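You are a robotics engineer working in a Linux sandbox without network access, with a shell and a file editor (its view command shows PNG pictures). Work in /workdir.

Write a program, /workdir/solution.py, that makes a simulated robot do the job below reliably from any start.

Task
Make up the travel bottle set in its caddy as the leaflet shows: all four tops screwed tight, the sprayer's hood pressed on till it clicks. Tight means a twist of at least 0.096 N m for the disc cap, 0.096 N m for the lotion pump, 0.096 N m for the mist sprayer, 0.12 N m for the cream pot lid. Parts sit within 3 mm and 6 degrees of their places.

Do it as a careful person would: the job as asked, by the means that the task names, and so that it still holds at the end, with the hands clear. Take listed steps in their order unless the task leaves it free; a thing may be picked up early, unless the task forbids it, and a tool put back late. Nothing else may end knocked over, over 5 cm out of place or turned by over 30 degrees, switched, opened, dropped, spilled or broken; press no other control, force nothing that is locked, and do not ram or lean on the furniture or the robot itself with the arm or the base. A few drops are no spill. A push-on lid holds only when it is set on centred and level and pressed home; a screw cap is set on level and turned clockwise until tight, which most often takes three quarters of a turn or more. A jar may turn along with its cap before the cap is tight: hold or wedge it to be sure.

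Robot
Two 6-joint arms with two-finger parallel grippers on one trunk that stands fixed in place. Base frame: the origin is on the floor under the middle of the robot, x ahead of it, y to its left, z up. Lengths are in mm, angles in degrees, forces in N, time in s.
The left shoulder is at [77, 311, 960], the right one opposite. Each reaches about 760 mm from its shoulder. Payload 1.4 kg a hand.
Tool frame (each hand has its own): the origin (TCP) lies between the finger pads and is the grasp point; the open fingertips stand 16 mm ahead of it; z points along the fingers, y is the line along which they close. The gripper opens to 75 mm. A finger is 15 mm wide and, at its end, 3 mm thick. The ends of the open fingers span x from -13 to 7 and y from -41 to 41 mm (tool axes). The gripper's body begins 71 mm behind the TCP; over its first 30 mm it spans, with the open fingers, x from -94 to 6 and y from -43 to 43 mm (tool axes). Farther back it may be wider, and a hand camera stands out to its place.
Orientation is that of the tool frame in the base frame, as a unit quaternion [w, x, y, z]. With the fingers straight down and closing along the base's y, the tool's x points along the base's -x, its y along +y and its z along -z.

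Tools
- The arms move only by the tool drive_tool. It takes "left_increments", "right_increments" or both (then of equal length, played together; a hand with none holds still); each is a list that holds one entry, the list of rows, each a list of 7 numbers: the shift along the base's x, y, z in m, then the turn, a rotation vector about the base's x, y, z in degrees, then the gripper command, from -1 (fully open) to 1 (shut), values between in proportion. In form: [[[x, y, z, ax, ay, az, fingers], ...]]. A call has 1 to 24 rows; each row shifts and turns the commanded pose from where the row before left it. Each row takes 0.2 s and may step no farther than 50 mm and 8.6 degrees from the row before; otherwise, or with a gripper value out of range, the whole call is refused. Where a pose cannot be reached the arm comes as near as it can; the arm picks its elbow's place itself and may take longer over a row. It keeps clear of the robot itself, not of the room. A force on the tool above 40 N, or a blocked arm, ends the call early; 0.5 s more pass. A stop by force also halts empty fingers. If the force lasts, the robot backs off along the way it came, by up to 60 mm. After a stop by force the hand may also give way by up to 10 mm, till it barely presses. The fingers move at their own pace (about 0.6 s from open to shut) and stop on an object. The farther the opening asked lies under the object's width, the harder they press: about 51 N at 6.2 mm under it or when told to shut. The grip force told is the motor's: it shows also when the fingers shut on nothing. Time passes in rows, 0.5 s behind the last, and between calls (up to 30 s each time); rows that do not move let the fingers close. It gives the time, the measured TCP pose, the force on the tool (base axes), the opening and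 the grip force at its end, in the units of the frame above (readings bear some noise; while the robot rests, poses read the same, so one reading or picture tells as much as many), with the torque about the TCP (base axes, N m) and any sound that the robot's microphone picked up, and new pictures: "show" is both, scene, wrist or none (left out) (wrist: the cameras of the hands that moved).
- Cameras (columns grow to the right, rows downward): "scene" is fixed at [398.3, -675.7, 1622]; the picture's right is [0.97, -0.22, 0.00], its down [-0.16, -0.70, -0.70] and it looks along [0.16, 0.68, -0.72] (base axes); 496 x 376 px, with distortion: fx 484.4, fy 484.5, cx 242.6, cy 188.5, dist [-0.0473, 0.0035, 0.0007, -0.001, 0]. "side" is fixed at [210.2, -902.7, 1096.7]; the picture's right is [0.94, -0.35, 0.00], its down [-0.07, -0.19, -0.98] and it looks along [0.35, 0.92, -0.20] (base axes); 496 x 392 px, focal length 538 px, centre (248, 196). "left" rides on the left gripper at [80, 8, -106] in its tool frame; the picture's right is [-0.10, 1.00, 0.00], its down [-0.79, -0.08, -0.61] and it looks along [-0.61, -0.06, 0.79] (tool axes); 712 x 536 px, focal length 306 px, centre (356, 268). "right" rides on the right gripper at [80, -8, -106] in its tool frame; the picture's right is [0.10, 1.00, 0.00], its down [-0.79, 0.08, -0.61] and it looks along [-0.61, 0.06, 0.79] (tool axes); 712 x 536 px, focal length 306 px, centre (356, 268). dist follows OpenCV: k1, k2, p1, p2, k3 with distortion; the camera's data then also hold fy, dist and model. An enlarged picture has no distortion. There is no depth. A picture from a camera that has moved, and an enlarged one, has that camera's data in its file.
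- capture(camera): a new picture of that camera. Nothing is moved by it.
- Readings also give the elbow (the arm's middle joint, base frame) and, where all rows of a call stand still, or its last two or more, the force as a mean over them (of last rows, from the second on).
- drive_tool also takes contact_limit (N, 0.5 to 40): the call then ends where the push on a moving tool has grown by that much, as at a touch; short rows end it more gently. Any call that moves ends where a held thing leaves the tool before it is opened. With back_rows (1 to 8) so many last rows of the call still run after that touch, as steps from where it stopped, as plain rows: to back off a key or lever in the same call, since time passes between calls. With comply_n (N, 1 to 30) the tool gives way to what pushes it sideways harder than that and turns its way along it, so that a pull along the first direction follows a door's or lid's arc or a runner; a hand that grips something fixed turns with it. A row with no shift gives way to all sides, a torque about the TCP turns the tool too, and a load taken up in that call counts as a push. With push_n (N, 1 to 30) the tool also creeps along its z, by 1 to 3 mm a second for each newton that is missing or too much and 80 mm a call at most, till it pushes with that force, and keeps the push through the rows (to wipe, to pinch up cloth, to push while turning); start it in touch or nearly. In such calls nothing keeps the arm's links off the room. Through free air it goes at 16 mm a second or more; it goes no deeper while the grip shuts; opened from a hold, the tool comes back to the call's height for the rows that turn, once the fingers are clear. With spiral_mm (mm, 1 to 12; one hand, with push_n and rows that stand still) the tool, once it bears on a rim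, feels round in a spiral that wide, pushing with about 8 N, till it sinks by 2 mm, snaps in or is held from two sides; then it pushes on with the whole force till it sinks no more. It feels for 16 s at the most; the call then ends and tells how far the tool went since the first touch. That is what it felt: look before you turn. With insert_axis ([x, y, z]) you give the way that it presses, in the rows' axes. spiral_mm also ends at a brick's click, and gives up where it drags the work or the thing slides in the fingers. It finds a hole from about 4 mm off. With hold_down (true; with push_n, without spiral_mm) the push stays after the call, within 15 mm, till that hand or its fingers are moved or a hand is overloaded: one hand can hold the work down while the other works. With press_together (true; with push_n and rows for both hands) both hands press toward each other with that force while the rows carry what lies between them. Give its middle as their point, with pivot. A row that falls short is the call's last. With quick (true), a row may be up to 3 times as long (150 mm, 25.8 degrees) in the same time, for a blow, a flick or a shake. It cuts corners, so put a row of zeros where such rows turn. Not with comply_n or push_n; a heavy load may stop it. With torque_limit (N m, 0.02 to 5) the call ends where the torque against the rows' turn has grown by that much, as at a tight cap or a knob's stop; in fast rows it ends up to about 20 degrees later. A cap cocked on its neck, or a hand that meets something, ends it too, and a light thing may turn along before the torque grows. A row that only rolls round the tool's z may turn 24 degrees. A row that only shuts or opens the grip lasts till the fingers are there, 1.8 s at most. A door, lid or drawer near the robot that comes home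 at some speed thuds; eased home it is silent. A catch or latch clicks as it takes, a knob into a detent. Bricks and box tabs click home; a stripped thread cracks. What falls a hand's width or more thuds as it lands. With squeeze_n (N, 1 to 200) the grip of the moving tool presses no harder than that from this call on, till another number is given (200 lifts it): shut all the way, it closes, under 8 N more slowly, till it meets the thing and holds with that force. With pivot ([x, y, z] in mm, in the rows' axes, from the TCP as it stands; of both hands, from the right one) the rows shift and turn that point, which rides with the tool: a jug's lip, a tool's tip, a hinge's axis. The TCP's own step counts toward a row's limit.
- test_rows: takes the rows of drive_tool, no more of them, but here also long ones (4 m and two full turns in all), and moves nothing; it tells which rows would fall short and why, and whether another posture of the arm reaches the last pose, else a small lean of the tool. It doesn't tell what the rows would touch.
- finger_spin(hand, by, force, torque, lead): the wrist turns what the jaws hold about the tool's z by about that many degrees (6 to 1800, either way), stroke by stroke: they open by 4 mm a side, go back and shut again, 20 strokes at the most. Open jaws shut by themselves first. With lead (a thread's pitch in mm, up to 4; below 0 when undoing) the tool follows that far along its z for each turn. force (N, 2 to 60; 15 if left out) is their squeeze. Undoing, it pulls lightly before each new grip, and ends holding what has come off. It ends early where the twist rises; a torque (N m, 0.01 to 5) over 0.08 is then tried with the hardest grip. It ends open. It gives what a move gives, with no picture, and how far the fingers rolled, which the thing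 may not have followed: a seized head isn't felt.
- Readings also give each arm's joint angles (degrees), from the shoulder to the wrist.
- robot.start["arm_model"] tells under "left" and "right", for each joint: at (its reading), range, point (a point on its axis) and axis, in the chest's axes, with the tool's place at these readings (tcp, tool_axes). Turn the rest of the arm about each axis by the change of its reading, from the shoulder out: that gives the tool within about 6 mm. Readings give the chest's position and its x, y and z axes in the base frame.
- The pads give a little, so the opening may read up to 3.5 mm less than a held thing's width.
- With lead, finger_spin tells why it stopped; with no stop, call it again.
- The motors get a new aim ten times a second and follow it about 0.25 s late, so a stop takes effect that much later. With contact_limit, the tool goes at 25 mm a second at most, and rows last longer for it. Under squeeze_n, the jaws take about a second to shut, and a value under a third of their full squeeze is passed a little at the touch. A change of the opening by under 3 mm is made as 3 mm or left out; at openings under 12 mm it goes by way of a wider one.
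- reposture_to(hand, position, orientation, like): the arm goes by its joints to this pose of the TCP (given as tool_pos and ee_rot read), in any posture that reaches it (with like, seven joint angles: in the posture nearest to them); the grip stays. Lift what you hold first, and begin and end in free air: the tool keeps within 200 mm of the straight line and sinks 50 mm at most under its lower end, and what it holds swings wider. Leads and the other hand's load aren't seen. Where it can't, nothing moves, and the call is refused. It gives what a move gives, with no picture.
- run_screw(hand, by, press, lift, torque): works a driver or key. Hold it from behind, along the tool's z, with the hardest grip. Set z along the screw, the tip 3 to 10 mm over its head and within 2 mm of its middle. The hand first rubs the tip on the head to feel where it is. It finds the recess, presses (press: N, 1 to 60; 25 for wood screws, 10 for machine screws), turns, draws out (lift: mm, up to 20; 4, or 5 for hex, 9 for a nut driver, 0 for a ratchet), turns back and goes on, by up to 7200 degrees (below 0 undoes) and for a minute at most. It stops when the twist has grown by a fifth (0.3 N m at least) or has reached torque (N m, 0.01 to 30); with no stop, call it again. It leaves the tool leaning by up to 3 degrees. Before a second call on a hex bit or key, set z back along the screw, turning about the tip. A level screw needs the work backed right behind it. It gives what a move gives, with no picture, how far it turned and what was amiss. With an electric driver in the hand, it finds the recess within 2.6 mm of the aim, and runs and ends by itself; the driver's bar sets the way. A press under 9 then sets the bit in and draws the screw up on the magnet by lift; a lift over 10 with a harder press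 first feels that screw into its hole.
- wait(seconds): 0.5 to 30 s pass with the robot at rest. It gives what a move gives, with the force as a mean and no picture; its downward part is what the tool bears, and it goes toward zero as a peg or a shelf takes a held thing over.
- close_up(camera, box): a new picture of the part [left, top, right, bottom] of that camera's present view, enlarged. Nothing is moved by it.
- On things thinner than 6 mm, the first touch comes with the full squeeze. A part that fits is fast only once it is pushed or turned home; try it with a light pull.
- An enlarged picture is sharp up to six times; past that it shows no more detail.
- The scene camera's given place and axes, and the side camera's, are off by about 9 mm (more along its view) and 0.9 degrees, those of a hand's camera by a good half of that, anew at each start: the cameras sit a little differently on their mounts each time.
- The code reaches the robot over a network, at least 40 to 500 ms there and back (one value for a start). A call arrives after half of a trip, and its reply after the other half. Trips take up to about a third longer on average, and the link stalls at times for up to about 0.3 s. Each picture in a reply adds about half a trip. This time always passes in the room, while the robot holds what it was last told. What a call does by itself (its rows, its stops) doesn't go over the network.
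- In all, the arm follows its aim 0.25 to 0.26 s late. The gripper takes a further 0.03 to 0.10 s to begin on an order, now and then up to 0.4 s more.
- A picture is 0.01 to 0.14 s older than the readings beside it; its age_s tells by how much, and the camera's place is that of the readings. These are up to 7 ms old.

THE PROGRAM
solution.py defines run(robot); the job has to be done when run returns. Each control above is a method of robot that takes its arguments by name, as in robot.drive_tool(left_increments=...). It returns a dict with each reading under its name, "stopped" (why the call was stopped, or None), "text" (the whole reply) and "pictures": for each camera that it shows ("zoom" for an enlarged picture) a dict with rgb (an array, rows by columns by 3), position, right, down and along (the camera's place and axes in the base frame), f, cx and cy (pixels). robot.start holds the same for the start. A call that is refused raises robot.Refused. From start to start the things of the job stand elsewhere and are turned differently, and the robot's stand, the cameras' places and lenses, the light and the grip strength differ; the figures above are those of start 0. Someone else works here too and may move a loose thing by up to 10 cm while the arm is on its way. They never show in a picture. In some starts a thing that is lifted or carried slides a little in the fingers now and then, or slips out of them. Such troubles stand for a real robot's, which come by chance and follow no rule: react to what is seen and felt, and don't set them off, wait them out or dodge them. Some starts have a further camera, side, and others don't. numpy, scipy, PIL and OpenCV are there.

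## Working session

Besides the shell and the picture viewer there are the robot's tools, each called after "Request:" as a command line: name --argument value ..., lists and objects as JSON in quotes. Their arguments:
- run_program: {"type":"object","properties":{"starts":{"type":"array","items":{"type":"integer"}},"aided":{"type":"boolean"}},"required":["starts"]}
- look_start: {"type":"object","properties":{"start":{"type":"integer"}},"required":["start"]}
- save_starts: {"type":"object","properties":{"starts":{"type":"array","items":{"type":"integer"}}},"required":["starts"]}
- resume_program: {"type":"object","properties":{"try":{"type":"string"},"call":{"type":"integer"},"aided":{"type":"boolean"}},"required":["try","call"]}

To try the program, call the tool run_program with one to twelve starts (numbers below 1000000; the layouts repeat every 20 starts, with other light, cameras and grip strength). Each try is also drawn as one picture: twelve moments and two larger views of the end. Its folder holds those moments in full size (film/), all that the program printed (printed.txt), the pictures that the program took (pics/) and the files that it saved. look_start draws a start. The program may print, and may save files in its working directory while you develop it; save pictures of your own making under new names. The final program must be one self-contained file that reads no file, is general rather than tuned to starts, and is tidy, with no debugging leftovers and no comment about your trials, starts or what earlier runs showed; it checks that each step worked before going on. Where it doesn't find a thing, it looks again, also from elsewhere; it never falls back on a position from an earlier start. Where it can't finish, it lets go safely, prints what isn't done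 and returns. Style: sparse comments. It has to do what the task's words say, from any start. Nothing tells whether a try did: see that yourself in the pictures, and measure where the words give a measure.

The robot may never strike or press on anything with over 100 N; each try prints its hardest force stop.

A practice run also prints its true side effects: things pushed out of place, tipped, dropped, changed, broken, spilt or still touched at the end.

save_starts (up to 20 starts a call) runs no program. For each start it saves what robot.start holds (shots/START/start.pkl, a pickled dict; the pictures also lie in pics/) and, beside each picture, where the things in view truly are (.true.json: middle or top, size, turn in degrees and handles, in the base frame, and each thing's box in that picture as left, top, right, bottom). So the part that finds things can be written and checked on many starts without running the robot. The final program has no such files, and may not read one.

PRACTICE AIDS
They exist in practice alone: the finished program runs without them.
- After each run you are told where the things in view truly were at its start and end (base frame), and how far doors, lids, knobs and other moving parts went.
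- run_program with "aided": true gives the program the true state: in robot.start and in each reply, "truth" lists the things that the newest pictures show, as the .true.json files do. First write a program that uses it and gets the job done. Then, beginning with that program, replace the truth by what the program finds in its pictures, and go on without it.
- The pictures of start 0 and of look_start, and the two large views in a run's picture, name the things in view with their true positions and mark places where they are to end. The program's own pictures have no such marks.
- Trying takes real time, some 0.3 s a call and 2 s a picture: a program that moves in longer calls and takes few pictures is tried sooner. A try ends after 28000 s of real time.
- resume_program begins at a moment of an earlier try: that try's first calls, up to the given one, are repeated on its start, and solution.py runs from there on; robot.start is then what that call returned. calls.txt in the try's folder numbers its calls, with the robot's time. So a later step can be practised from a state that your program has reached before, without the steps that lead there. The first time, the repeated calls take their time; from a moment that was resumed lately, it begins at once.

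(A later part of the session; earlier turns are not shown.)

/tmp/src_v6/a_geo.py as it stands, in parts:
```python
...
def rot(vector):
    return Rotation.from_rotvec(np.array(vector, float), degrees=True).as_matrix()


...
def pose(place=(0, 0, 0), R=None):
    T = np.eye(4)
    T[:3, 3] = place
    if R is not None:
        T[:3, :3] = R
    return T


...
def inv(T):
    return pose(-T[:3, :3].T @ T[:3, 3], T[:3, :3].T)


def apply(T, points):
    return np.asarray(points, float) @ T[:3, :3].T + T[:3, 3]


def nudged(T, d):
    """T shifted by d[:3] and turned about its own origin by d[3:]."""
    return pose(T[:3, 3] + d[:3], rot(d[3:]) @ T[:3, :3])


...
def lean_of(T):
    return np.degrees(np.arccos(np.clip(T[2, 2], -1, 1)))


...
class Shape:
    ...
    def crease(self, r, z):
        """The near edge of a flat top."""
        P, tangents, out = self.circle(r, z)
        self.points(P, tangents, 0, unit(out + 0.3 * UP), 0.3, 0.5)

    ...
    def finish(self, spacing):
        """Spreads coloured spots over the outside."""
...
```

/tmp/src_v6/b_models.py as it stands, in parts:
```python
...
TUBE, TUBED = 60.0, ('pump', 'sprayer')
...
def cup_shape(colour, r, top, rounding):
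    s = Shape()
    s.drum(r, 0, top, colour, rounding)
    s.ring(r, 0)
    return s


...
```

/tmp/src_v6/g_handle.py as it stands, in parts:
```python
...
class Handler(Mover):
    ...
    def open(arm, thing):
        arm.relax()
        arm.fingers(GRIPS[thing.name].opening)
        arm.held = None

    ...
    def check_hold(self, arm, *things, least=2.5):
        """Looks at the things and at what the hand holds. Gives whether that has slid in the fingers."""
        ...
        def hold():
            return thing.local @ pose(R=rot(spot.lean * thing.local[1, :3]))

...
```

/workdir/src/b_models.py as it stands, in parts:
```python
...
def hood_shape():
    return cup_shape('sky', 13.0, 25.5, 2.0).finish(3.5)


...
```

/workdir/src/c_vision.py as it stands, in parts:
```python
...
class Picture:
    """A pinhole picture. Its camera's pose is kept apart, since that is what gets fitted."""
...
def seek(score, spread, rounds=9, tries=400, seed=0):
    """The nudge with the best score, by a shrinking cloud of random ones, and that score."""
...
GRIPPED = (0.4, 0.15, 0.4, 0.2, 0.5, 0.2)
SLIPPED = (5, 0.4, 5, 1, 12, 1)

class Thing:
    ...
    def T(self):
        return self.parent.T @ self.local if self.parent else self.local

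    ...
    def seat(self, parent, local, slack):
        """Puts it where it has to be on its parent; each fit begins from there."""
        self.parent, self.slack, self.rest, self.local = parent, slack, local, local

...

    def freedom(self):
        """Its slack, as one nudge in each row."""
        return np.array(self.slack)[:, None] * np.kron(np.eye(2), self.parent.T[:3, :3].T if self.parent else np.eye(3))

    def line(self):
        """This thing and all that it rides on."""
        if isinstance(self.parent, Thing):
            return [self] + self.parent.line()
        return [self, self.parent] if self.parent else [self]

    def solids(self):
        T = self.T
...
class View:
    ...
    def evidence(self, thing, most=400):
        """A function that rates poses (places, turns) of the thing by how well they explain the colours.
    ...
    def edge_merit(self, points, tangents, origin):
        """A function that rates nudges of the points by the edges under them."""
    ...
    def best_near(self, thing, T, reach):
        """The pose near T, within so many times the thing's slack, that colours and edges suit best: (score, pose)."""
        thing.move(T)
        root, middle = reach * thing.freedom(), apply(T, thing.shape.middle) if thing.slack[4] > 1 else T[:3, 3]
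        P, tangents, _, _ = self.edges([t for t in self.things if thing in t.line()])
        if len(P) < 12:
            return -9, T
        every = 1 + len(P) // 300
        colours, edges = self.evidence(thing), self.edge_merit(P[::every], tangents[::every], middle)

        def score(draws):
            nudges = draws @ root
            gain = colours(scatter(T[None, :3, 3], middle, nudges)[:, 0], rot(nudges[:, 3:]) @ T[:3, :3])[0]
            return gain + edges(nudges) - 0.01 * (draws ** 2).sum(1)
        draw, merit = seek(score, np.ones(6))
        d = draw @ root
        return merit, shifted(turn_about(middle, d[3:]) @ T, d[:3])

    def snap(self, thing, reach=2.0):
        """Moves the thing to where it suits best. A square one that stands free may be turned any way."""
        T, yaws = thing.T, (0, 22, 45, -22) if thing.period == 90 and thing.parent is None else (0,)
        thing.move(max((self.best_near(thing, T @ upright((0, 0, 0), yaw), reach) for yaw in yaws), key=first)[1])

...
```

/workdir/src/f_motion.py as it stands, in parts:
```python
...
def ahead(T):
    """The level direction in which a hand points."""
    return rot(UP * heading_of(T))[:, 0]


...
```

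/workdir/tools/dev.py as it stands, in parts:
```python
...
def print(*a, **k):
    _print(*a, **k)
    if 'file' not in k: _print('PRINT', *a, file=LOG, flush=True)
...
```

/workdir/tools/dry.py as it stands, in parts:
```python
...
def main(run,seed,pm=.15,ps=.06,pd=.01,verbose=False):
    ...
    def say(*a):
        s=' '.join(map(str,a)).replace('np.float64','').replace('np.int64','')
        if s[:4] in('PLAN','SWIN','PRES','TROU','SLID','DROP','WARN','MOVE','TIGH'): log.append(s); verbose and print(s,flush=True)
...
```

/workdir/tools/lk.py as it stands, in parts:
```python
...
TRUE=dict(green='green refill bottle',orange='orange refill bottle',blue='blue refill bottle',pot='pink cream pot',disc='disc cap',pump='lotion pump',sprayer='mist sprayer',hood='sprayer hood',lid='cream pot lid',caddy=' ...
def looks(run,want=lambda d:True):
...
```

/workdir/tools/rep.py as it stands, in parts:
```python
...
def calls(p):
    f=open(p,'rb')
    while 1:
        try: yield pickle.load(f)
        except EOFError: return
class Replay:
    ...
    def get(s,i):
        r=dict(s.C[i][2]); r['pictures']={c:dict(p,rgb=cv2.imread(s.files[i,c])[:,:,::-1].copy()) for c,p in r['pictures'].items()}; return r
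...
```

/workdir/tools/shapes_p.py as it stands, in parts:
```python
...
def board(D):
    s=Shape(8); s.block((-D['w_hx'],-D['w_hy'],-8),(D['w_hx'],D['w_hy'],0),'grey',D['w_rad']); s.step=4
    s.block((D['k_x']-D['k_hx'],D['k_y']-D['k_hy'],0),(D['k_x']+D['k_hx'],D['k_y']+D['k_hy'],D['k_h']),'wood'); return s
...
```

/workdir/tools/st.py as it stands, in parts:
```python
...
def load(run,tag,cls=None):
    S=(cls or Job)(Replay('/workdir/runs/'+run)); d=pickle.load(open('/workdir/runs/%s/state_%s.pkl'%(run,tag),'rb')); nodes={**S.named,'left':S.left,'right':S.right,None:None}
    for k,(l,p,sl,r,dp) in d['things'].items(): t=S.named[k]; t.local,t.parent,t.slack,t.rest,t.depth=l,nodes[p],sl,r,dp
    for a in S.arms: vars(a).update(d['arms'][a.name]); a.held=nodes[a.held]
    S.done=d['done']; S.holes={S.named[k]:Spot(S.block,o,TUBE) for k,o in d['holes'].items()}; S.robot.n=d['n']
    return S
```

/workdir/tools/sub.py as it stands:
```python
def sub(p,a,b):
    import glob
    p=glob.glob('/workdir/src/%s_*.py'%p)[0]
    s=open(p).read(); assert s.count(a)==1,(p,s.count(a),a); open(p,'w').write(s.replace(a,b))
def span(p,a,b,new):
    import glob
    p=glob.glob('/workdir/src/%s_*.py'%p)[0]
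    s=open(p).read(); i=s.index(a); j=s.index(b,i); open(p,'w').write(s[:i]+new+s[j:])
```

View /tmp/m.png

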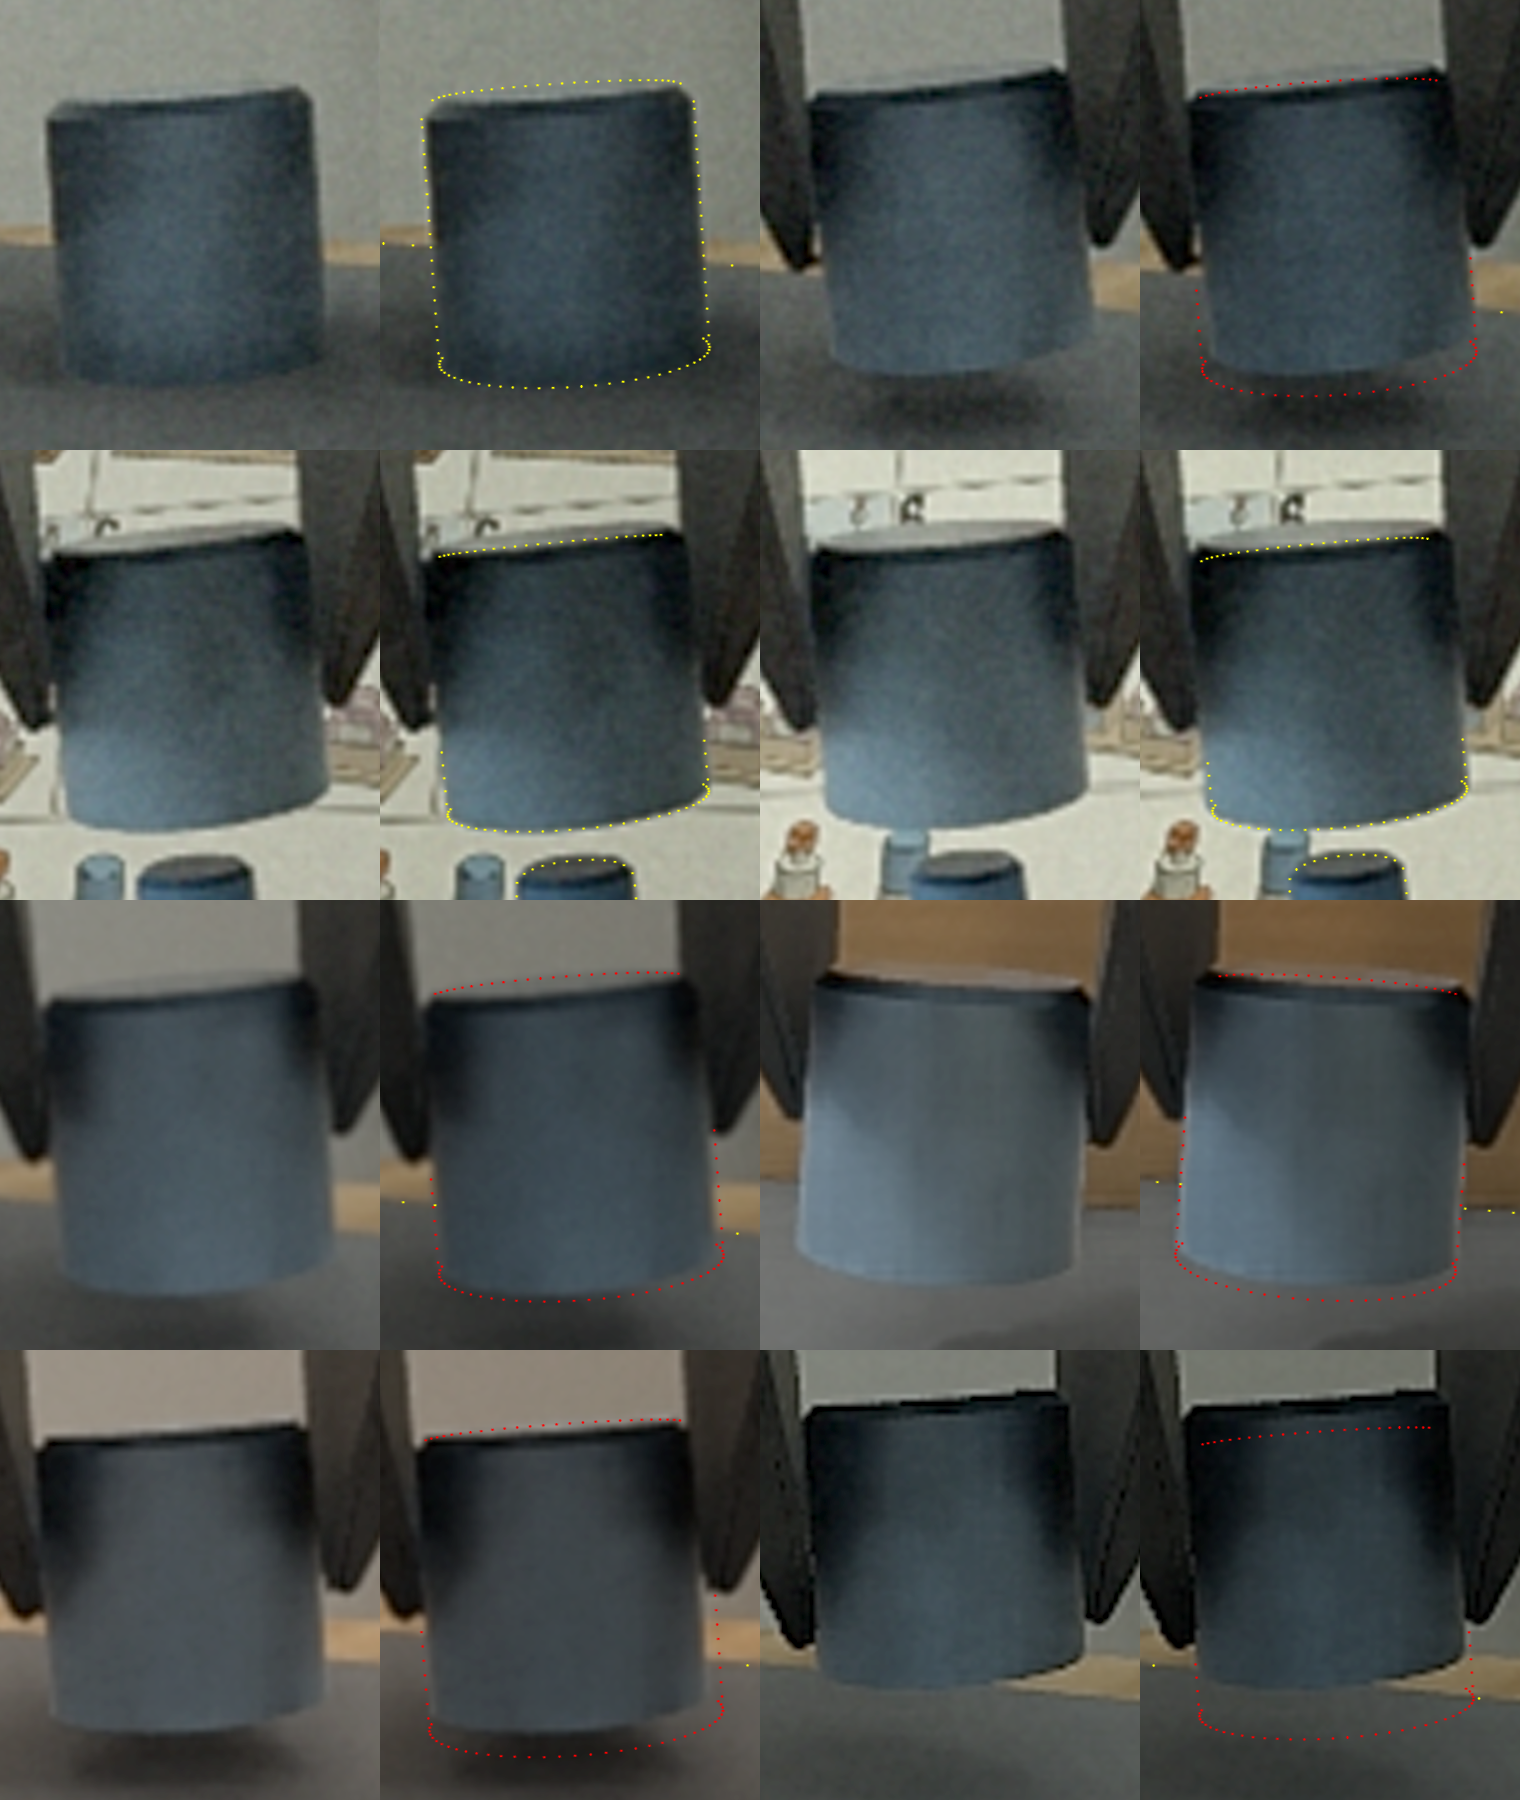

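```bash
cd /workdir && cat > tools/tk.py <<'E'
"""truth of the thing and the hand's readings around each pick"""
import sys; sys.path.insert(0,'/workdir/tools')
from lk import *
def tru(r,name):
    tr=r.get('truth') or []; tr=tr['things'] if isinstance(tr,dict) else tr
    return next((t for t in tr if t['name']==TRUE[name]),None)
if __name__=='__main__':
  run,name,a,b=sys.argv[1:5]; C=list(calls('/workdir/runs/%s/calls.pkl'%run))
  for i in range(int(a),int(b)):
    n,k,r=C[i]; t=tru(r,name); arm='left' if 'left_increments' in k or k.get('camera')=='left' else 'right'
    rows=np.array(k.get(arm+'_increments',[[[0]*7]])[0])
    print(i,n,arm,len(rows),rows[:,:3].sum(0)*1000,'%.2f'%rows[-1,6],k.get('squeeze_n'),r.get(arm+'_tool_pos'),r.get(arm+'_opening'),t and (t['centre'],t.get('tilt')))
E
python tools/tk.py 023_start2 hood 832 850; python tools/tk.py 022_start1 hood 836 850;  python tools/tk.py 023_start6 hood 790 806
```

```text
832 drive_tool left 3 [0. 0. 0.] -0.23 None [643.9, 85.2, 861.5] 46.1 ([555.0, -185.0, 761.0], 0)
833 capture left 1 [0 0 0] 0.00 None None None ([555.0, -185.0, 761.0], 0)
834 drive_tool left 4 [-1.62 -6.02  4.19] -0.23 None [645.2, 79.9, 871.2] 46.1 ([555.0, -185.0, 761.0], 0)
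835 drive_tool left 8 [-41.12  15.75  33.48] -0.23 None [603.3, 96.0, 904.3] 46.1 ([555.0, -185.0, 761.0], 0)
836 capture left 1 [0 0 0] 0.00 None None None ([555.0, -185.0, 761.0], 0)
837 drive_tool left 3 [0. 0. 0.] -0.23 None [603.2, 96.0, 904.3] 46.1 ([555.0, -185.0, 761.0], 0)
838 drive_tool left 20 [ -87.22 -252.05  -89.64] -0.23 None [518.5, -156.6, 823.4] 46.1 ([555.0, -185.0, 761.0], 0)
839 capture left 1 [0 0 0] 0.00 None None None ([555.0, -185.0, 761.0], 0)
840 drive_tool left 8 [ 27.02 -32.01 -36.11] -0.23 None [544.9, -188.9, 784.6] 46.1 ([555.0, -185.0, 761.0], 0)
841 capture left 1 [0 0 0] 0.00 None None None ([555.0, -185.0, 761.0], 0)
842 drive_tool left 3 [2.79 0.87 0.1 ] -0.23 None [547.5, -188.8, 786.1] 46.1 ([555.0, -185.0, 761.0], 0)
843 drive_tool left 3 [0.98 0.55 0.97] -0.23 None [548.3, -188.8, 788.3] 46.1 ([555.0, -185.0, 761.0], 0)
844 drive_tool left 6 [0. 0. 0.] 1.00 8 [548.0, -188.6, 784.5] 25.3 ([555.0, -187.0, 765.0], 0)
845 drive_tool left 4 [ 1.57 -1.45 19.41] 1.00 None [547.4, -188.2, 795.4] 25.3 ([555.0, -187.0, 775.0], 0)
846 capture left 1 [0 0 0] 0.00 None None None ([555.0, -187.0, 775.0], 0)
847 drive_tool left 23 [ 92.25 265.92 100.14] 1.00 None [640.8, 76.6, 905.9] 25.3 ([648.0, 80.0, 893.0], 1)
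848 capture left 1 [0 0 0] 0.00 None None None ([648.0, 80.0, 893.0], 1)
849 drive_tool left 3 [-0.1   0.47  2.38] 1.00 None [639.2, 78.6, 895.2] 25.3 ([646.0, 82.0, 881.0], 1)
836 drive_tool left 6 [0. 0. 0.] 1.00 8 [546.0, -190.4, 794.4] 25.6 ([557.0, -187.0, 766.0], 0)
837 drive_tool left 3 [ 1.39 -1.47  6.98] 1.00 None [546.7, -190.9, 799.1] 25.6 ([558.0, -188.0, 771.0], 1)
838 drive_tool left 3 [0. 0. 0.] -0.23 None [547.8, -191.3, 797.7] 45.5 ([559.0, -189.0, 761.0], 0)
839 drive_tool left 4 [ -3.84   3.1  -17.88] -0.23 None [545.4, -189.6, 786.9] 45.5 ([559.0, -189.0, 761.0], 0)
840 drive_tool left 3 [ 0.91 -1.05 10.62] -0.23 None [544.7, -188.9, 791.1] 45.5 ([559.0, -189.0, 761.0], 0)
841 drive_tool left 3 [-0.69  1.32 -9.43] -0.23 None [544.1, -188.3, 784.3] 45.5 ([559.0, -189.0, 761.0], 0)
842 drive_tool left 3 [ 1.36 -1.23  9.85] -0.23 None [544.7, -187.4, 786.5] 45.5 ([559.0, -189.0, 761.0], 0)
843 drive_tool left 3 [ -2.37   1.04 -10.35] -0.23 None [544.9, -188.2, 789.2] 45.5 ([559.0, -189.0, 761.0], 0)
844 drive_tool left 3 [-0.5  -0.55 -0.74] -0.23 None [544.1, -188.8, 788.0] 45.5 ([559.0, -189.0, 761.0], 0)
845 drive_tool left 6 [0. 0. 0.] 1.00 8 [544.2, -189.3, 787.4] 25.6 ([560.0, -188.0, 761.0], 1)
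846 drive_tool left 4 [ 1.72 -2.33 22.54] 1.00 None [543.2, -187.8, 795.5] 25.6 ([558.0, -187.0, 768.0], 2)
847 capture left 1 [0 0 0] 0.00 None None None ([558.0, -187.0, 768.0], 2)
848 drive_tool left 24 [ 97.07 260.24 106.47] 1.00 None [642.4, 69.4, 911.3] 25.6 ([653.0, 78.0, 890.0], 2)
849 drive_tool left 1 [0. 0. 0.] 1.00 None [642.4, 69.4, 911.5] 25.6 ([653.0, 78.0, 890.0], 2)
790 capture left 1 [0 0 0] 0.00 None None None ([555.0, -185.0, 761.0], 0)
791 drive_tool left 8 [ 27.52 -31.44 -36.21] -0.23 None [540.8, -196.7, 788.3] 45.6 ([555.0, -185.0, 761.0], 0)
792 capture left 1 [0 0 0] 0.00 None None None ([555.0, -185.0, 761.0], 0)
793 drive_tool left 3 [ 0.7  -2.13  2.  ] -0.23 None [540.7, -199.3, 791.5] 45.6 ([555.0, -185.0, 761.0], 0)
794 drive_tool left 3 [1.5  0.39 1.7 ] -0.23 None [542.2, -199.5, 793.2] 45.6 ([555.0, -185.0, 761.0], 0)
795 drive_tool left 3 [ 2.34 -1.2   9.91] -0.23 None [543.0, -198.4, 792.9] 45.6 ([555.0, -185.0, 761.0], 0)
796 drive_tool left 6 [0. 0. 0.] 1.00 8 [543.7, -199.7, 797.9] 25.2 ([556.0, -186.0, 761.0], 0)
797 drive_tool left 3 [ 1.15 -1.09  5.23] 1.00 None [544.1, -200.8, 800.3] 25.2 ([556.0, -186.0, 762.0], 1)
798 drive_tool left 3 [0. 0. 0.] -0.23 None [544.0, -200.0, 799.2] 46.2 ([556.0, -186.0, 761.0], 0)
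799 drive_tool left 3 [ -2.65   3.31 -16.  ] -0.23 None [543.1, -197.8, 793.7] 46.2 ([556.0, -186.0, 761.0], 0)
800 drive_tool left 6 [0. 0. 0.] 1.00 8 [542.3, -197.9, 791.4] 25.8 ([556.0, -188.0, 762.0], 2)
801 drive_tool left 4 [ 1.21 -0.76 20.76] 1.00 None [541.8, -196.7, 799.8] 25.8 ([555.0, -186.0, 770.0], 2)
802 capture left 1 [0 0 0] 0.00 None None None ([555.0, -186.0, 770.0], 2)
803 drive_tool left 24 [ 94.75 264.35 104.34] 1.00 None [637.2, 64.8, 912.6] 25.8 ([649.0, 76.0, 888.0], 2)
804 drive_tool left 1 [0. 0. 0.] 1.00 None [637.1, 64.6, 912.3] 25.8 ([649.0, 77.0, 888.0], 2)
805 capture left 1 [0 0 0] 0.00 None None None ([649.0, 77.0, 888.0], 2)
```

```bash
cd /workdir && cat tools/elb.py; cat > tools/shake.py <<'E'
"""how far the hand strays in finger-only calls, by elbow bend"""
import sys; sys.path.insert(0,'/workdir/tools')
from lk import *
R=[]
for run in sorted(sum([glob.glob('/workdir/runs/%s_start*'%k) for k in sys.argv[1:]],[])):
    last={}
    for n,k,r in calls(run+'/calls.pkl'):
        for arm in('left','right'):
            if arm+'_tool_pos' not in r: continue
            p=np.array(r[arm+'_tool_pos']); rows=np.array(k.get(arm+'_increments',[[[9]*7]])[0])
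            if arm in last and np.abs(rows[:,:6]).max()<1e-6 and rows[0,6]==1 and len(rows)==6: R.append((*r[arm+'_joint angles'],*(p-last[arm]),*p,arm=='left',r[arm+'_opening']))
            last[arm]=p
R=np.array(R); pickle.dump(R,open('/tmp/shake.pkl','wb'))
for lo in range(32,100,4):
    s=R[(R[:,2]>=lo)&(R[:,2]<lo+4)]
    if len(s): print(lo,len(s),'rms',np.sqrt((s[:,7:10]**2).mean(0)),'max z %.1f'%np.abs(s[:,9]).max(),'>3mm %.2f'%(np.abs(s[:,9])>3).mean())
E
python tools/shake.py 021 022 023; grep -h PLAN runs/023_start*/log.txt | sed 's/np.float64//g; s/np.int64//g; s/(\(-*[0-9.]*\))/\1/g' | awk '{print $2,$3,$5,$6}' | sort | uniq -c
```

```text
import sys; sys.path.insert(0,'/workdir/tools')
from rep import *
import re
rows=[]
def rd(r,a):
    w,x,y,z=r[a+'_ee_rot']; return pose(r[a+'_tool_pos'],Rotation.from_quat([x,y,z,w]).as_matrix())
for run in sum([glob.glob('/workdir/runs/%s_start*'%k) for k in sys.argv[1:]],[]):
    C=list(calls(run+'/calls.pkl'))
    inn={int(m[1]):(m[2],np.array(m[3].split(),float)) for m in re.finditer(r'#(\d+) t=\d+ look (\w+) innov \[([^\]]*)\]',open(run+'/log.txt').read())}
    for n,(a,d) in inn.items():
        if n<40: continue
        i=n
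        while C[i][0]!='drive_tool' or a+'_increments' not in C[i][1]: i-=1
        q=np.delete(C[i][2][a+'_joint angles'],2)
        rows.append((q[2],norm(d[:3]),n-i,norm(np.array(C[i][2][a+'_contact_force'])),run[-11:],n,a,q))
A=np.array([r[:4] for r in rows])
for lo,hi in zip([0,38,40,42,44,46,48,52,56,60,70,90],[38,40,42,44,46,48,52,56,60,70,90,180]):
    m=(A[:,0]>=lo)&(A[:,0]<hi)
    if m.any(): print(lo,hi,m.sum(),'innov med %.1f p90 %.1f max %.1f'%(np.median(A[m,1]),np.percentile(A[m,1],90),A[m,1].max()),'waited %.2f'%(A[m,2]>1).mean(),'force %.1f'%np.median(A[m,3]))
for r in rows:
    if r[1]>4.5: print('%.1f %.1f %d %.1f'%r[:4],*r[4:])
     10 blue left 50) caddy
     10 disc left 50) green
     10 green left 50) caddy
      8 hood left 50) sprayer
      1 hood left 56) sprayer
      5 hood right 50) board
      3 lid left 50) pot
      5 lid right 50) pot
     10 orange left 50) caddy
      2 pot left 50) caddy
      6 pot left 56) caddy
      2 pot left 62) caddy
      5 pump left 70) orange
      5 pump left 76) orange
      4 sprayer right 62) blue
      5 sprayer right 70) blue
      1 sprayer right 76) blue
```

```bash
cd /workdir && sed -i 's/R\[:,2\]/R[:,3]/g' tools/shake.py && python tools/shake.py 021 022 023; python - <<'E'
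import pickle,numpy as np
np.set_printoptions(precision=1,suppress=True,linewidth=200)
R=pickle.load(open('/tmp/shake.pkl','rb'))
print(R[np.abs(R[:,9])>3][:60])
E
```

```text
32 6 rms [0.74 0.74 2.57] max z 5.6 >3mm 0.17
36 63 rms [0.82 0.59 3.28] max z 8.5 >3mm 0.33
40 176 rms [0.72 0.47 2.49] max z 7.8 >3mm 0.22
44 341 rms [0.59 0.51 2.07] max z 7.9 >3mm 0.13
48 165 rms [0.61 0.58 2.37] max z 9.0 >3mm 0.18
52 21 rms [0.51 0.58 1.76] max z 3.3 >3mm 0.05
56 13 rms [0.8  0.45 2.35] max z 4.5 >3mm 0.31
60 8 rms [0.94 0.5  1.7 ] max z 3.1 >3mm 0.12
64 9 rms [0.7  0.5  2.03] max z 3.5 >3mm 0.22
68 16 rms [1.01 0.6  1.49] max z 3.0 >3mm 0.00
72 10 rms [0.98 0.69 1.02] max z 2.2 >3mm 0.00
76 12 rms [0.48 0.5  1.02] max z 1.8 >3mm 0.00
80 18 rms [0.53 0.56 0.94] max z 2.9 >3mm 0.00
84 30 rms [0.63 0.48 1.19] max z 4.1 >3mm 0.03
88 22 rms [0.6  0.33 1.06] max z 2.3 >3mm 0.00
92 15 rms [0.84 0.45 1.19] max z 2.9 >3mm 0.00
96 21 rms [0.62 0.31 0.87] max z 1.8 >3mm 0.00
[[  34.2   41.     0.   107.5  -21.7   88.8   -0.5    2.2   -2.1    3.3  503.6   -4.9  802.5    1.    48.3]
 [  47.6   72.     0.    48.4   19.2  124.1   35.8   -1.3    1.    -3.7  539.1 -118.6  773.9    1.    25.1]
 [  26.8   59.     0.    59.2   23.2  144.3   48.5    1.5   -0.6    4.5  640.3  137.   860.4    1.    24.9]
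 [  29.4   65.6    0.    40.9   42.5  132.    50.1   -1.4    0.8   -6.2  626.3   79.6  854.1    1.    25.3]
 [  29.4   65.4    0.    41.3   41.9  131.8   50.1   -1.7   -0.2   -4.1  627.1   79.2  853.4    1.    25.1]
 [  29.3   65.1    0.    40.2   42.3  131.8   50.1    1.4   -0.7    6.4  630.2   78.1  863.3    1.    24.5]
 [  56.2   71.5    0.    47.1   24.9  129.2   44.1    1.    -1.5    5.1  472.8 -170.4  781.3    1.    41.4]
 [  56.1   72.1    0.    45.4   26.7  128.8   44.3    0.4   -1.2    4.8  472.9 -170.9  781.9    1.    41.6]
 [  23.1   71.7    0.    37.4   31.    52.1  -37.7    0.    -0.8   -5.   614.5   24.4  826.5    0.    41.4]
 [  23.2   70.4    0.    37.5   31.3   52.2  -37.5    0.3   -0.2    5.4  615.8   25.5  840.2    0.    40.7]
 [  23.4   69.5    0.    39.6   29.6   52.   -37.4   -0.8    0.1    4.1  613.4   28.6  839.8    0.    41. ]
 [  23.3   70.3    0.    39.    29.8   52.2  -37.3    1.8    0.     4.3  614.2   27.   833.7    0.    41.2]
 [  23.2   70.8    0.    38.3   30.7   51.9  -37.9    1.2    1.     5.8  613.5   25.3  831.1    0.    41.4]
 [  23.2   71.1    0.    39.1   29.8   51.8  -37.5   -0.2   -0.4   -4.2  612.6   25.5  825.8    0.    41.2]
 [  23.4   71.4    0.    38.4   30.2   51.9  -37.5   -0.4   -0.2   -4.   612.2   27.2  825.4    0.    41.2]
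 [  23.4   69.7    0.    41.6   28.6   52.3  -37.1    0.2   -0.3    3.8  609.4   26.   826.     0.    40.9]
 [  17.5   64.2    0.    43.7   43.1  132.5   55.8   -0.2    0.1   -3.6  653.1  202.4  851.2    1.    25. ]
 [  18.2   64.8    0.    40.    46.5  134.2   54.5    2.    -0.1    7.8  651.9  200.2  863.9    1.    24.6]
 [  18.3   65.4    0.    39.3   47.5  133.9   54.8    0.5   -0.4    5.5  650.   199.2  860.2    1.    24.8]
 [  30.    66.4    0.    37.    44.9  132.    49.7   -0.1   -0.4    4.6  627.6   72.6  864.9    1.    24.8]
 [  30.    66.8    0.    36.7   45.3  132.1   49.7    0.1    0.     5.2  626.9   72.8  862.8    1.    24.8]
 [  29.8   66.5    0.    37.2   44.6  131.8   49.5    1.9    1.     6.9  628.3   73.8  862.6    1.    24.9]
 [  29.9   65.5    0.    39.4   43.1  131.9   49.8    1.2   -1.2    5.   627.4   73.8  862.     1.    24.9]
 [  29.8   66.4    0.    39.7   42.8  132.1   49.5    0.1    0.8   -3.6  626.2   75.1  852.5    1.    25.1]
 [  29.7   66.3    0.    39.9   42.7  131.9   49.6    0.5    0.1   -4.7  626.3   75.7  851.9    1.    25.1]
 [  30.    66.9    0.    38.3   43.7  132.3   49.6   -0.2    0.4   -3.2  626.8   73.6  854.3    1.    25. ]
 [  20.8   70.9    0.    42.    27.    45.1  -40.5    0.2    0.3    3.3  613.9   14.3  822.6    0.    41.2]
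 [  21.2   71.2    0.    43.1   26.4   45.2  -40.7   -0.7   -0.1   -4.   609.3   16.7  814.1    0.    41.4]
 [  18.4   69.5    0.    32.1   48.4  135.6   57.9    1.5   -1.     5.6  665.6  195.7  862.2    1.    24.9]
 [  18.5   72.3    0.    27.3   49.6  135.2   57.3    1.1   -1.8  -10.3  671.4  192.9  859.3    1.    25.2]
 [  18.5   70.1    0.    27.6   50.7  135.7   57.9    0.9    0.2    8.9  670.4  193.5  879.3    1.    24.5]
 [  27.5   67.5    0.    42.8   35.   147.5   56.4    0.    -0.1   -5.7  652.5  128.3  858.7    1.    25.2]
 [  28.    63.1    0.    51.9   31.7  148.    58.1   -0.7    0.8   -4.5  637.8  129.7  856.1    1.    25.1]
 [  28.    62.2    0.    51.8   32.   147.3   57.6   -0.3   -0.6    3.3  638.6  128.6  863.2    1.    24.9]
 [  18.5   63.9    0.    44.8   43.   134.4   51.    -0.4    0.5   -3.8  645.6  201.2  850.7    1.    24.9]
 [  28.1   67.2    0.    42.1   42.1  149.    56.4    0.1    0.4    4.6  633.8  133.3  858.9    1.    24.9]
 [  27.9   67.8    0.    42.5   41.4  148.8   56.1   -0.8    1.    -3.1  633.5  135.7  850.5    1.    25.2]
 [  29.6   66.1    0.    37.7   43.4  131.6   45.2    0.4   -0.6    6.9  629.9   75.7  865.7    1.    24.9]
 [  32.8   47.8    0.    61.1   34.8  129.4   40.    -0.9    0.6    3.1  585.    61.3  917.1    1.     0. ]
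 [  55.9   71.1    0.    48.9   23.   128.7   39.1    1.1   -1.1    4.   474.4 -165.7  778.3    1.    41.2]
 [  56.    70.5    0.    48.7   23.4  128.3   39.1    0.8   -3.3    9.   473.9 -168.   783.9    1.    41.2]
 [  17.9   63.9    0.    44.3   43.   133.7   61.8   -0.8    0.6   -6.1  654.8  199.3  852.9    1.    25. ]
 [  26.9   63.     0.    49.5   32.2  145.9   59.9    0.3    0.     5.4  648.9  131.6  866.5    1.    24.7]
 [  26.8   62.8    0.    50.3   31.8  145.9   60.2    0.5    0.     4.6  648.   133.   864.     1.    24.8]
 [  27.7   63.     0.    44.    33.2  126.2   45.9   -0.3   -0.5    4.4  650.4   72.1  871.     1.    24.8]
 [  27.7   63.2    0.    43.8   33.2  126.3   45.8    0.9   -0.3    5.6  651.1   72.4  871.3    1.    24.8]
 [  27.6   62.7    0.    46.    30.9  126.1   45.7    1.    -0.9    3.4  651.4   72.4  866.6    1.    24.8]
 [  27.6   62.6    0.    46.4   30.9  126.    45.8    0.    -0.2    3.2  650.4   73.1  865.     1.    24.8]
 [  44.2   76.3    0.    41.7    8.6   86.     3.8   -1.     0.7   -4.7  542.4 -189.8  782.5    1.    25.4]
 [  44.1   75.2    0.    41.9    8.5   86.     3.6    1.7   -1.5    6.9  546.  -190.4  794.4    1.    25.6]
 [  17.3   61.9    0.    47.1   38.8  130.3   46.9    0.4   -0.3    3.8  654.4  201.6  857.9    1.    25. ]
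 [  26.5   65.3    0.    46.2   33.2  144.5   50.4    0.7   -0.3    5.3  649.5  135.1  858.4    1.    24.7]
 [  26.5   65.2    0.    46.8   32.5  144.6   50.1    0.6   -0.4    4.9  649.4  135.6  856.3    1.    24.7]
 [  16.5   63.3    0.    45.    40.1  128.4   43.9   -0.3    0.3    3.6  655.   206.6  851.9    1.    24.9]
 [  16.6   64.7    0.    44.4   39.9  128.3   43.8   -0.8    0.1   -4.7  655.2  204.9  841.1    1.    24.9]
 [  16.4   65.3    0.    43.    41.1  128.5   44.1   -1.     0.7   -3.9  655.6  207.1  841.7    1.    24.9]
 [  16.4   64.8    0.    42.3   41.7  128.2   43.6    0.    -0.2    3.7  656.8  206.3  849.5    1.    24.9]
 [   3.4   61.4    0.    58.1   19.4   38.2  -40.4   -1.2   -0.6   -3.9  652.5  151.2  845.7    1.    24.9]
 [  25.6   66.7    0.    46.4   31.5  142.    45.7   -0.2    0.2   -3.4  652.3  140.4  842.2    1.    24.9]
 [  25.8   66.2    0.    45.8   31.9  142.    46.     0.8   -1.3    5.1  653.2  137.   849.2    1.    24.9]]
```

```bash
cd /workdir && cat > tools/hold.py <<'E'
"""chains check_hold over the in-hand looks; error of the hold against the truth.  hold.py out.pkl names runs.."""
import sys; sys.path.insert(0,'/workdir/tools')
from lk import *
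out=[]; names=sys.argv[2].split(',')
for run in sys.argv[3:]:
    run=os.path.basename(run); rest=None; last=None; idx={d['n']:k for k,d in enumerate(calls('/workdir/runs/%s/looks.pkl'%run))}
    for S,arm,named,truth,d,reset in looks(run,lambda d:d['arms'][d['arm']]['held'] in names):
        t=arm.held; k=idx[d['n']]; fresh=last!=(t.name,k-1); last=(t.name,k)
        if not fresh: t.seat(arm,rest,rep.GRIPPED)
        pic=S.robot.get(d['n']+1)['pictures'][arm.name]; arm.picture=lambda pause=0:Picture(pic)
        was=t.rest
        try: slid=S.check_hold(arm,*named,**({'fresh':fresh} if 'fresh' in S.check_hold.__code__.co_varnames else {}))
        except Trouble as e: slid=-1
        rest=t.rest
        if t.name in truth:
            W=pose((575,25,748))@inv(S.board.T)@arm.T; mid=np.array([0,0,-12.]) if t.name in TUBED else t.shape.middle
            e=[apply(W@r,mid)-truth[t.name]['centre'] for r in (was,rest)]
            out.append((run,d['n'],t.name,fresh,slid,t.match,e[0]@ahead(arm.T),e[0][2],e[1]@ahead(arm.T),e[1][2],lean_of(W@rest),truth[t.name].get('tilt',0),len(named)))
pickle.dump(out,open(sys.argv[1],'wb'))
E
cat > tools/hold.sh <<'E'
#!/bin/bash
# hold.sh names [v]
cd /workdir; R=($(ls -d runs/021_start* runs/022_start{1,2,3,4,8,9,10,12,13} runs/023_start{0,2,3,6,14,15,16,17,19} 2>/dev/null)); n=${#R[@]}
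python tools/hold.py /tmp/h1.pkl $1 ${R[@]:0:n/2} & python tools/hold.py /tmp/h2.pkl $1 ${R[@]:n/2}; wait
python - "$@" <<'P'
import pickle,sys,numpy as np
np.set_printoptions(precision=1,suppress=True)
O=pickle.load(open('/tmp/h1.pkl','rb'))+pickle.load(open('/tmp/h2.pkl','rb'))
for name in sys.argv[1].split(','):
    o=[r for r in O if r[2]==name]; A=np.array([r[3:] for r in o],float); B=A[A[:,9]>0]
    f=lambda x:'%5.2f+-%.2f max %.1f'%(x.mean(),x.std(),np.abs(x).max())
    print('%-8s n %d slid %d (fresh %d) trouble %d match %.2f | fwd'%(name,len(A),(A[:,1]>0).sum(),((A[:,1]>0)&(A[:,0]>0)).sum(),(A[:,1]<0).sum(),A[:,2].mean()),f(B[:,5]),'| z',f(B[:,6]),'| lean',f(np.abs(B[:,7]-B[:,8])))
    for r in o:
        if len(sys.argv)>2 and (r[4] or abs(r[8])>2.2 or abs(r[9])>2 or abs(r[10]-r[11])>2.9): print('    %s %d %s fresh %d slid %d m %.2f | %5.1f %5.1f -> %5.1f %5.1f lean %.1f/%d'%r[:12])
P
E
chmod +x tools/hold.sh; time tools/hold.sh hood v
```

```text
hood     n 98 slid 18 (fresh 14) trouble 0 match 0.84 | fwd  2.39+-3.24 max 12.9 | z -1.13+-0.99 max 4.4 | lean  1.53+-1.57 max 5.8
    021_start0 1109 hood fresh 1 slid 0 m 0.88 |   4.4  -1.1 ->   4.4  -1.1 lean 0.1/0
    021_start0 1111 hood fresh 0 slid 0 m 0.80 |   4.7  -1.1 ->   4.7  -1.1 lean 0.7/1
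    021_start0 1114 hood fresh 0 slid 0 m 0.78 |   3.5  -0.4 ->   3.5  -0.4 lean 0.6/1
    021_start8 730 hood fresh 1 slid 0 m 0.90 |   2.3  -1.5 ->   2.3  -1.5 lean 0.4/1
    022_start1 846 hood fresh 1 slid 1 m 0.43 |  -5.3  -0.4 ->   2.9  -0.9 lean 3.6/2
    022_start10 759 hood fresh 1 slid 1 m 0.53 |   0.2  -1.4 ->   1.9  -0.9 lean 2.2/1
    022_start12 862 hood fresh 1 slid 1 m 0.69 |   0.1  -0.0 ->   1.8  -0.5 lean 2.9/0
    022_start12 864 hood fresh 0 slid 0 m 0.81 |   1.6  -0.3 ->   1.6  -0.3 lean 1.0/5
    022_start12 866 hood fresh 0 slid 0 m 0.87 |   2.6   0.1 ->   2.6   0.1 lean 0.1/6
    022_start12 893 hood fresh 0 slid 1 m 0.75 |   0.1   0.4 ->   1.9  -0.5 lean 2.5/0
    022_start13 785 hood fresh 1 slid 1 m 0.61 |  -0.6  -0.1 ->   2.7  -1.0 lean 3.9/0
    022_start13 788 hood fresh 0 slid 0 m 0.96 |   1.5  -0.7 ->   1.5  -0.7 lean 0.2/4
    022_start13 790 hood fresh 0 slid 0 m 0.91 |   1.0  -1.2 ->   1.0  -1.2 lean 0.3/4
    022_start4 753 hood fresh 1 slid 1 m 0.44 |  -1.3  -2.6 ->   3.1  -1.3 lean 1.8/1
    022_start4 757 hood fresh 0 slid 0 m 0.86 |   2.4  -0.5 ->   2.4  -0.5 lean 0.3/3
    022_start8 849 hood fresh 0 slid 1 m 0.78 |  -0.7  -0.7 ->   1.8  -0.4 lean 1.1/1
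    022_start9 964 hood fresh 1 slid 1 m 0.76 |   0.9  -0.7 ->   2.9  -1.5 lean 3.8/0
    022_start9 969 hood fresh 0 slid 0 m 0.86 |   1.7  -1.1 ->   1.7  -1.1 lean 0.2/4
    023_start14 787 hood fresh 1 slid 1 m 0.47 |  -0.5  -0.4 ->   6.1  -1.9 lean 2.6/0
    023_start14 790 hood fresh 0 slid 0 m 0.88 |   3.9  -1.3 ->   3.9  -1.3 lean 0.2/2
    023_start14 792 hood fresh 0 slid 0 m 0.88 |   3.8  -1.5 ->   3.8  -1.5 lean 0.3/2
    023_start15 820 hood fresh 1 slid 1 m 0.67 |   0.1  -0.3 ->   0.6  -0.7 lean 2.8/0
    023_start16 818 hood fresh 1 slid 1 m 0.56 |   1.0  -0.8 ->   1.5  -0.8 lean 2.6/0
    023_start16 853 hood fresh 1 slid 1 m 0.63 |   0.8  -1.3 ->   2.0  -1.1 lean 2.9/0
    023_start16 860 hood fresh 0 slid 0 m 0.96 |   1.6  -1.0 ->   1.6  -1.0 lean 0.0/3
    023_start17 818 hood fresh 1 slid 1 m 0.46 |   0.8  -1.1 ->   2.4  -1.0 lean 4.8/0
    023_start17 820 hood fresh 0 slid 0 m 0.89 |   2.0  -0.7 ->   2.0  -0.7 lean 0.7/5
    023_start17 823 hood fresh 0 slid 0 m 0.88 |   1.8  -0.9 ->   1.8  -0.9 lean 0.3/5
    023_start2 845 hood fresh 1 slid 1 m 0.19 |  -1.5  -3.9 ->   4.0  -0.6 lean 0.8/0
    023_start2 847 hood fresh 0 slid 0 m 1.00 |   2.8  -0.7 ->   2.8  -0.7 lean 0.4/1
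    023_start3 838 hood fresh 1 slid 1 m 0.78 |   2.7  -0.6 ->   0.2  -0.3 lean 1.6/1
    023_start6 801 hood fresh 1 slid 1 m 0.53 |  -1.9  -1.3 ->   5.4  -2.0 lean 3.5/2
    023_start6 804 hood fresh 0 slid 0 m 0.93 |   2.7  -1.2 ->   2.7  -1.2 lean 0.4/2
    023_start6 807 hood fresh 0 slid 0 m 0.92 |   2.5  -1.5 ->   2.5  -1.5 lean 0.4/3
    023_start6 824 hood fresh 0 slid 1 m 0.64 |   2.4  -1.8 ->   6.2  -2.2 lean 1.3/5
    023_start6 827 hood fresh 0 slid 0 m 0.82 |   6.8  -2.2 ->   6.8  -2.2 lean 0.3/3
    023_start6 830 hood fresh 0 slid 0 m 0.82 |   7.1  -2.5 ->   7.1  -2.5 lean 0.3/4
    023_start6 848 hood fresh 0 slid 1 m 0.60 |   5.5  -2.1 ->  12.7  -3.7 lean 2.4/8
    023_start6 851 hood fresh 0 slid 0 m 0.66 |  12.6  -4.4 ->  12.6  -4.4 lean 0.2/6
    023_start6 854 hood fresh 0 slid 0 m 0.66 |  12.9  -4.0 ->  12.9  -4.0 lean 0.2/6
real	0m51.087s
user	1m31.575s
sys	0m1.692s
```

```bash
cd /workdir && cat > /tmp/e3.py <<'E'
import sys; sys.path.insert(0,'/workdir/tools')
from sub import *
sub('b','''    return cup_shape('sky', 13.0, 25.5, 2.0).finish(3.5)''','''    s = cup_shape('sky', 13.0, 25.5, 2.0)
    s.crease(11.2, 25.5)
    return s.finish(3.5)''')
span('c','''    def freedom(self):''','''    def line(self):''','''    def freedom(self):
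        """Its slack, as one nudge in each row. In a hand it shifts ahead, across and up, and turns about the pads."""
        axes = self.parent.T[:3, :3].T if self.parent else np.eye(3)
        rows = np.kron(np.eye(2), axes)
        if isinstance(self.parent, Arm):
            axes = np.array([np.cross(axes[1], self.T[:3, 2]), axes[1], self.T[:3, 2]])
            rows = np.kron(np.eye(2), axes)
            rows[3:, :3] = np.radians(np.cross(axes, self.place - self.parent.T[:3, 3]))
        return np.array(self.slack)[:, None] * rows

''')
sub('c',"SLIPPED = (5, 0.4, 5, 1, 12, 1)","SLIPPED = (1.2, 0.4, 5, 1, 10, 1)")
span('c','''        root, middle = reach * thing.freedom()''','''    def snap(self''','''        root, origin = reach * thing.freedom(), T[:3, 3]
        P, tangents, _, _ = self.edges([t for t in self.things if thing in t.line()])
        if len(P) < 12:
            return -9, T
        every = 1 + len(P) // 300
        colours, edges = self.evidence(thing), self.edge_merit(P[::every], tangents[::every], origin)

        def score(draws):
            nudges = draws @ root
            gain = colours(origin + nudges[:, :3], rot(nudges[:, 3:]) @ T[:3, :3])[0]
            return gain + edges(nudges) - 0.01 * (draws ** 2).sum(1)
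        draw, merit = seek(score, np.ones(6))
        return merit, nudged(T, draw @ root)

''')
E
python /tmp/e3.py; grep -n "def hood_shape" -A4 src/*.py | head; time tools/hold.sh hood v
```

```text
src/b_models.py:89:def hood_shape():
src/b_models.py-90-    s = cup_shape('sky', 13.0, 25.5, 2.0)
src/b_models.py-91-    s.crease(11.2, 25.5)
src/b_models.py-92-    return s.finish(3.5)
src/b_models.py-93-
hood     n 98 slid 16 (fresh 11) trouble 0 match 0.85 | fwd  0.59+-1.23 max 4.7 | z -0.61+-0.57 max 1.9 | lean  0.79+-0.86 max 3.8
    021_start0 1109 hood fresh 1 slid 0 m 0.91 |   4.4  -1.1 ->   4.4  -1.1 lean 0.1/0
    021_start0 1111 hood fresh 0 slid 0 m 0.86 |   4.7  -1.1 ->   4.7  -1.1 lean 0.7/1
    021_start0 1114 hood fresh 0 slid 0 m 0.86 |   3.5  -0.4 ->   3.5  -0.4 lean 0.6/1
    021_start8 730 hood fresh 1 slid 0 m 0.92 |   2.3  -1.5 ->   2.3  -1.5 lean 0.4/1
    022_start1 846 hood fresh 1 slid 1 m 0.35 |  -5.3  -0.4 ->   0.7  -0.8 lean 3.8/2
    022_start10 759 hood fresh 1 slid 1 m 0.46 |   0.2  -1.4 ->   1.0  -0.9 lean 2.3/1
    022_start12 864 hood fresh 0 slid 1 m 0.64 |  -0.2   0.1 ->   0.2   0.1 lean 5.8/5
    022_start13 785 hood fresh 1 slid 1 m 0.44 |  -0.6  -0.1 ->   1.8  -0.8 lean 4.1/0
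    022_start13 788 hood fresh 0 slid 0 m 0.96 |   0.6  -0.6 ->   0.6  -0.6 lean 0.2/4
    022_start13 790 hood fresh 0 slid 0 m 0.86 |   0.1  -1.1 ->   0.1  -1.1 lean 0.5/4
    022_start4 753 hood fresh 1 slid 1 m 0.42 |  -1.3  -2.6 ->   1.7  -1.1 lean 2.8/1
    022_start8 852 hood fresh 0 slid 1 m 0.74 |  -0.5  -0.0 ->   1.4   0.3 lean 0.4/1
    022_start9 964 hood fresh 1 slid 1 m 0.79 |   0.9  -0.7 ->   2.2  -1.4 lean 3.9/0
    022_start9 969 hood fresh 0 slid 0 m 0.87 |   0.9  -1.1 ->   0.9  -1.1 lean 0.4/4
    023_start14 787 hood fresh 1 slid 1 m 0.52 |  -0.5  -0.4 ->   1.8  -1.2 lean 4.4/0
    023_start14 790 hood fresh 0 slid 1 m 0.80 |  -0.3  -0.7 ->   1.9  -0.2 lean 2.4/2
    023_start16 818 hood fresh 1 slid 1 m 0.74 |   1.0  -0.8 ->   1.1  -0.8 lean 2.6/0
    023_start16 853 hood fresh 1 slid 1 m 0.78 |   0.8  -1.3 ->   1.5  -1.1 lean 2.9/0
    023_start16 860 hood fresh 0 slid 0 m 0.97 |   1.0  -0.9 ->   1.0  -0.9 lean 0.0/3
    023_start17 818 hood fresh 1 slid 1 m 0.51 |   0.8  -1.1 ->   0.9  -0.8 lean 5.0/0
    023_start17 820 hood fresh 0 slid 0 m 0.85 |   0.5  -0.7 ->   0.5  -0.7 lean 0.8/5
    023_start17 823 hood fresh 0 slid 0 m 0.88 |   0.3  -0.8 ->   0.3  -0.8 lean 0.2/5
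    023_start2 845 hood fresh 1 slid 1 m 0.15 |  -1.5  -3.9 ->   1.2  -0.2 lean 1.8/0
    023_start3 838 hood fresh 1 slid 0 m 0.74 |   2.7  -0.6 ->   2.7  -0.6 lean 0.7/1
    023_start3 840 hood fresh 0 slid 0 m 0.88 |   3.0  -0.6 ->   3.0  -0.6 lean 0.9/1
    023_start3 842 hood fresh 0 slid 0 m 0.93 |   2.9  -0.3 ->   2.9  -0.3 lean 0.6/1
    023_start6 801 hood fresh 1 slid 1 m 0.61 |  -1.9  -1.3 ->   1.4  -1.3 lean 5.2/2
    023_start6 824 hood fresh 0 slid 1 m 0.76 |  -1.6  -1.4 ->   0.2  -0.3 lean 5.6/5
    023_start6 848 hood fresh 0 slid 1 m 0.64 |  -0.4  -0.1 ->   0.6   0.0 lean 8.8/8
real	0m43.542s
user	1m19.572s
sys	0m1.340s
```

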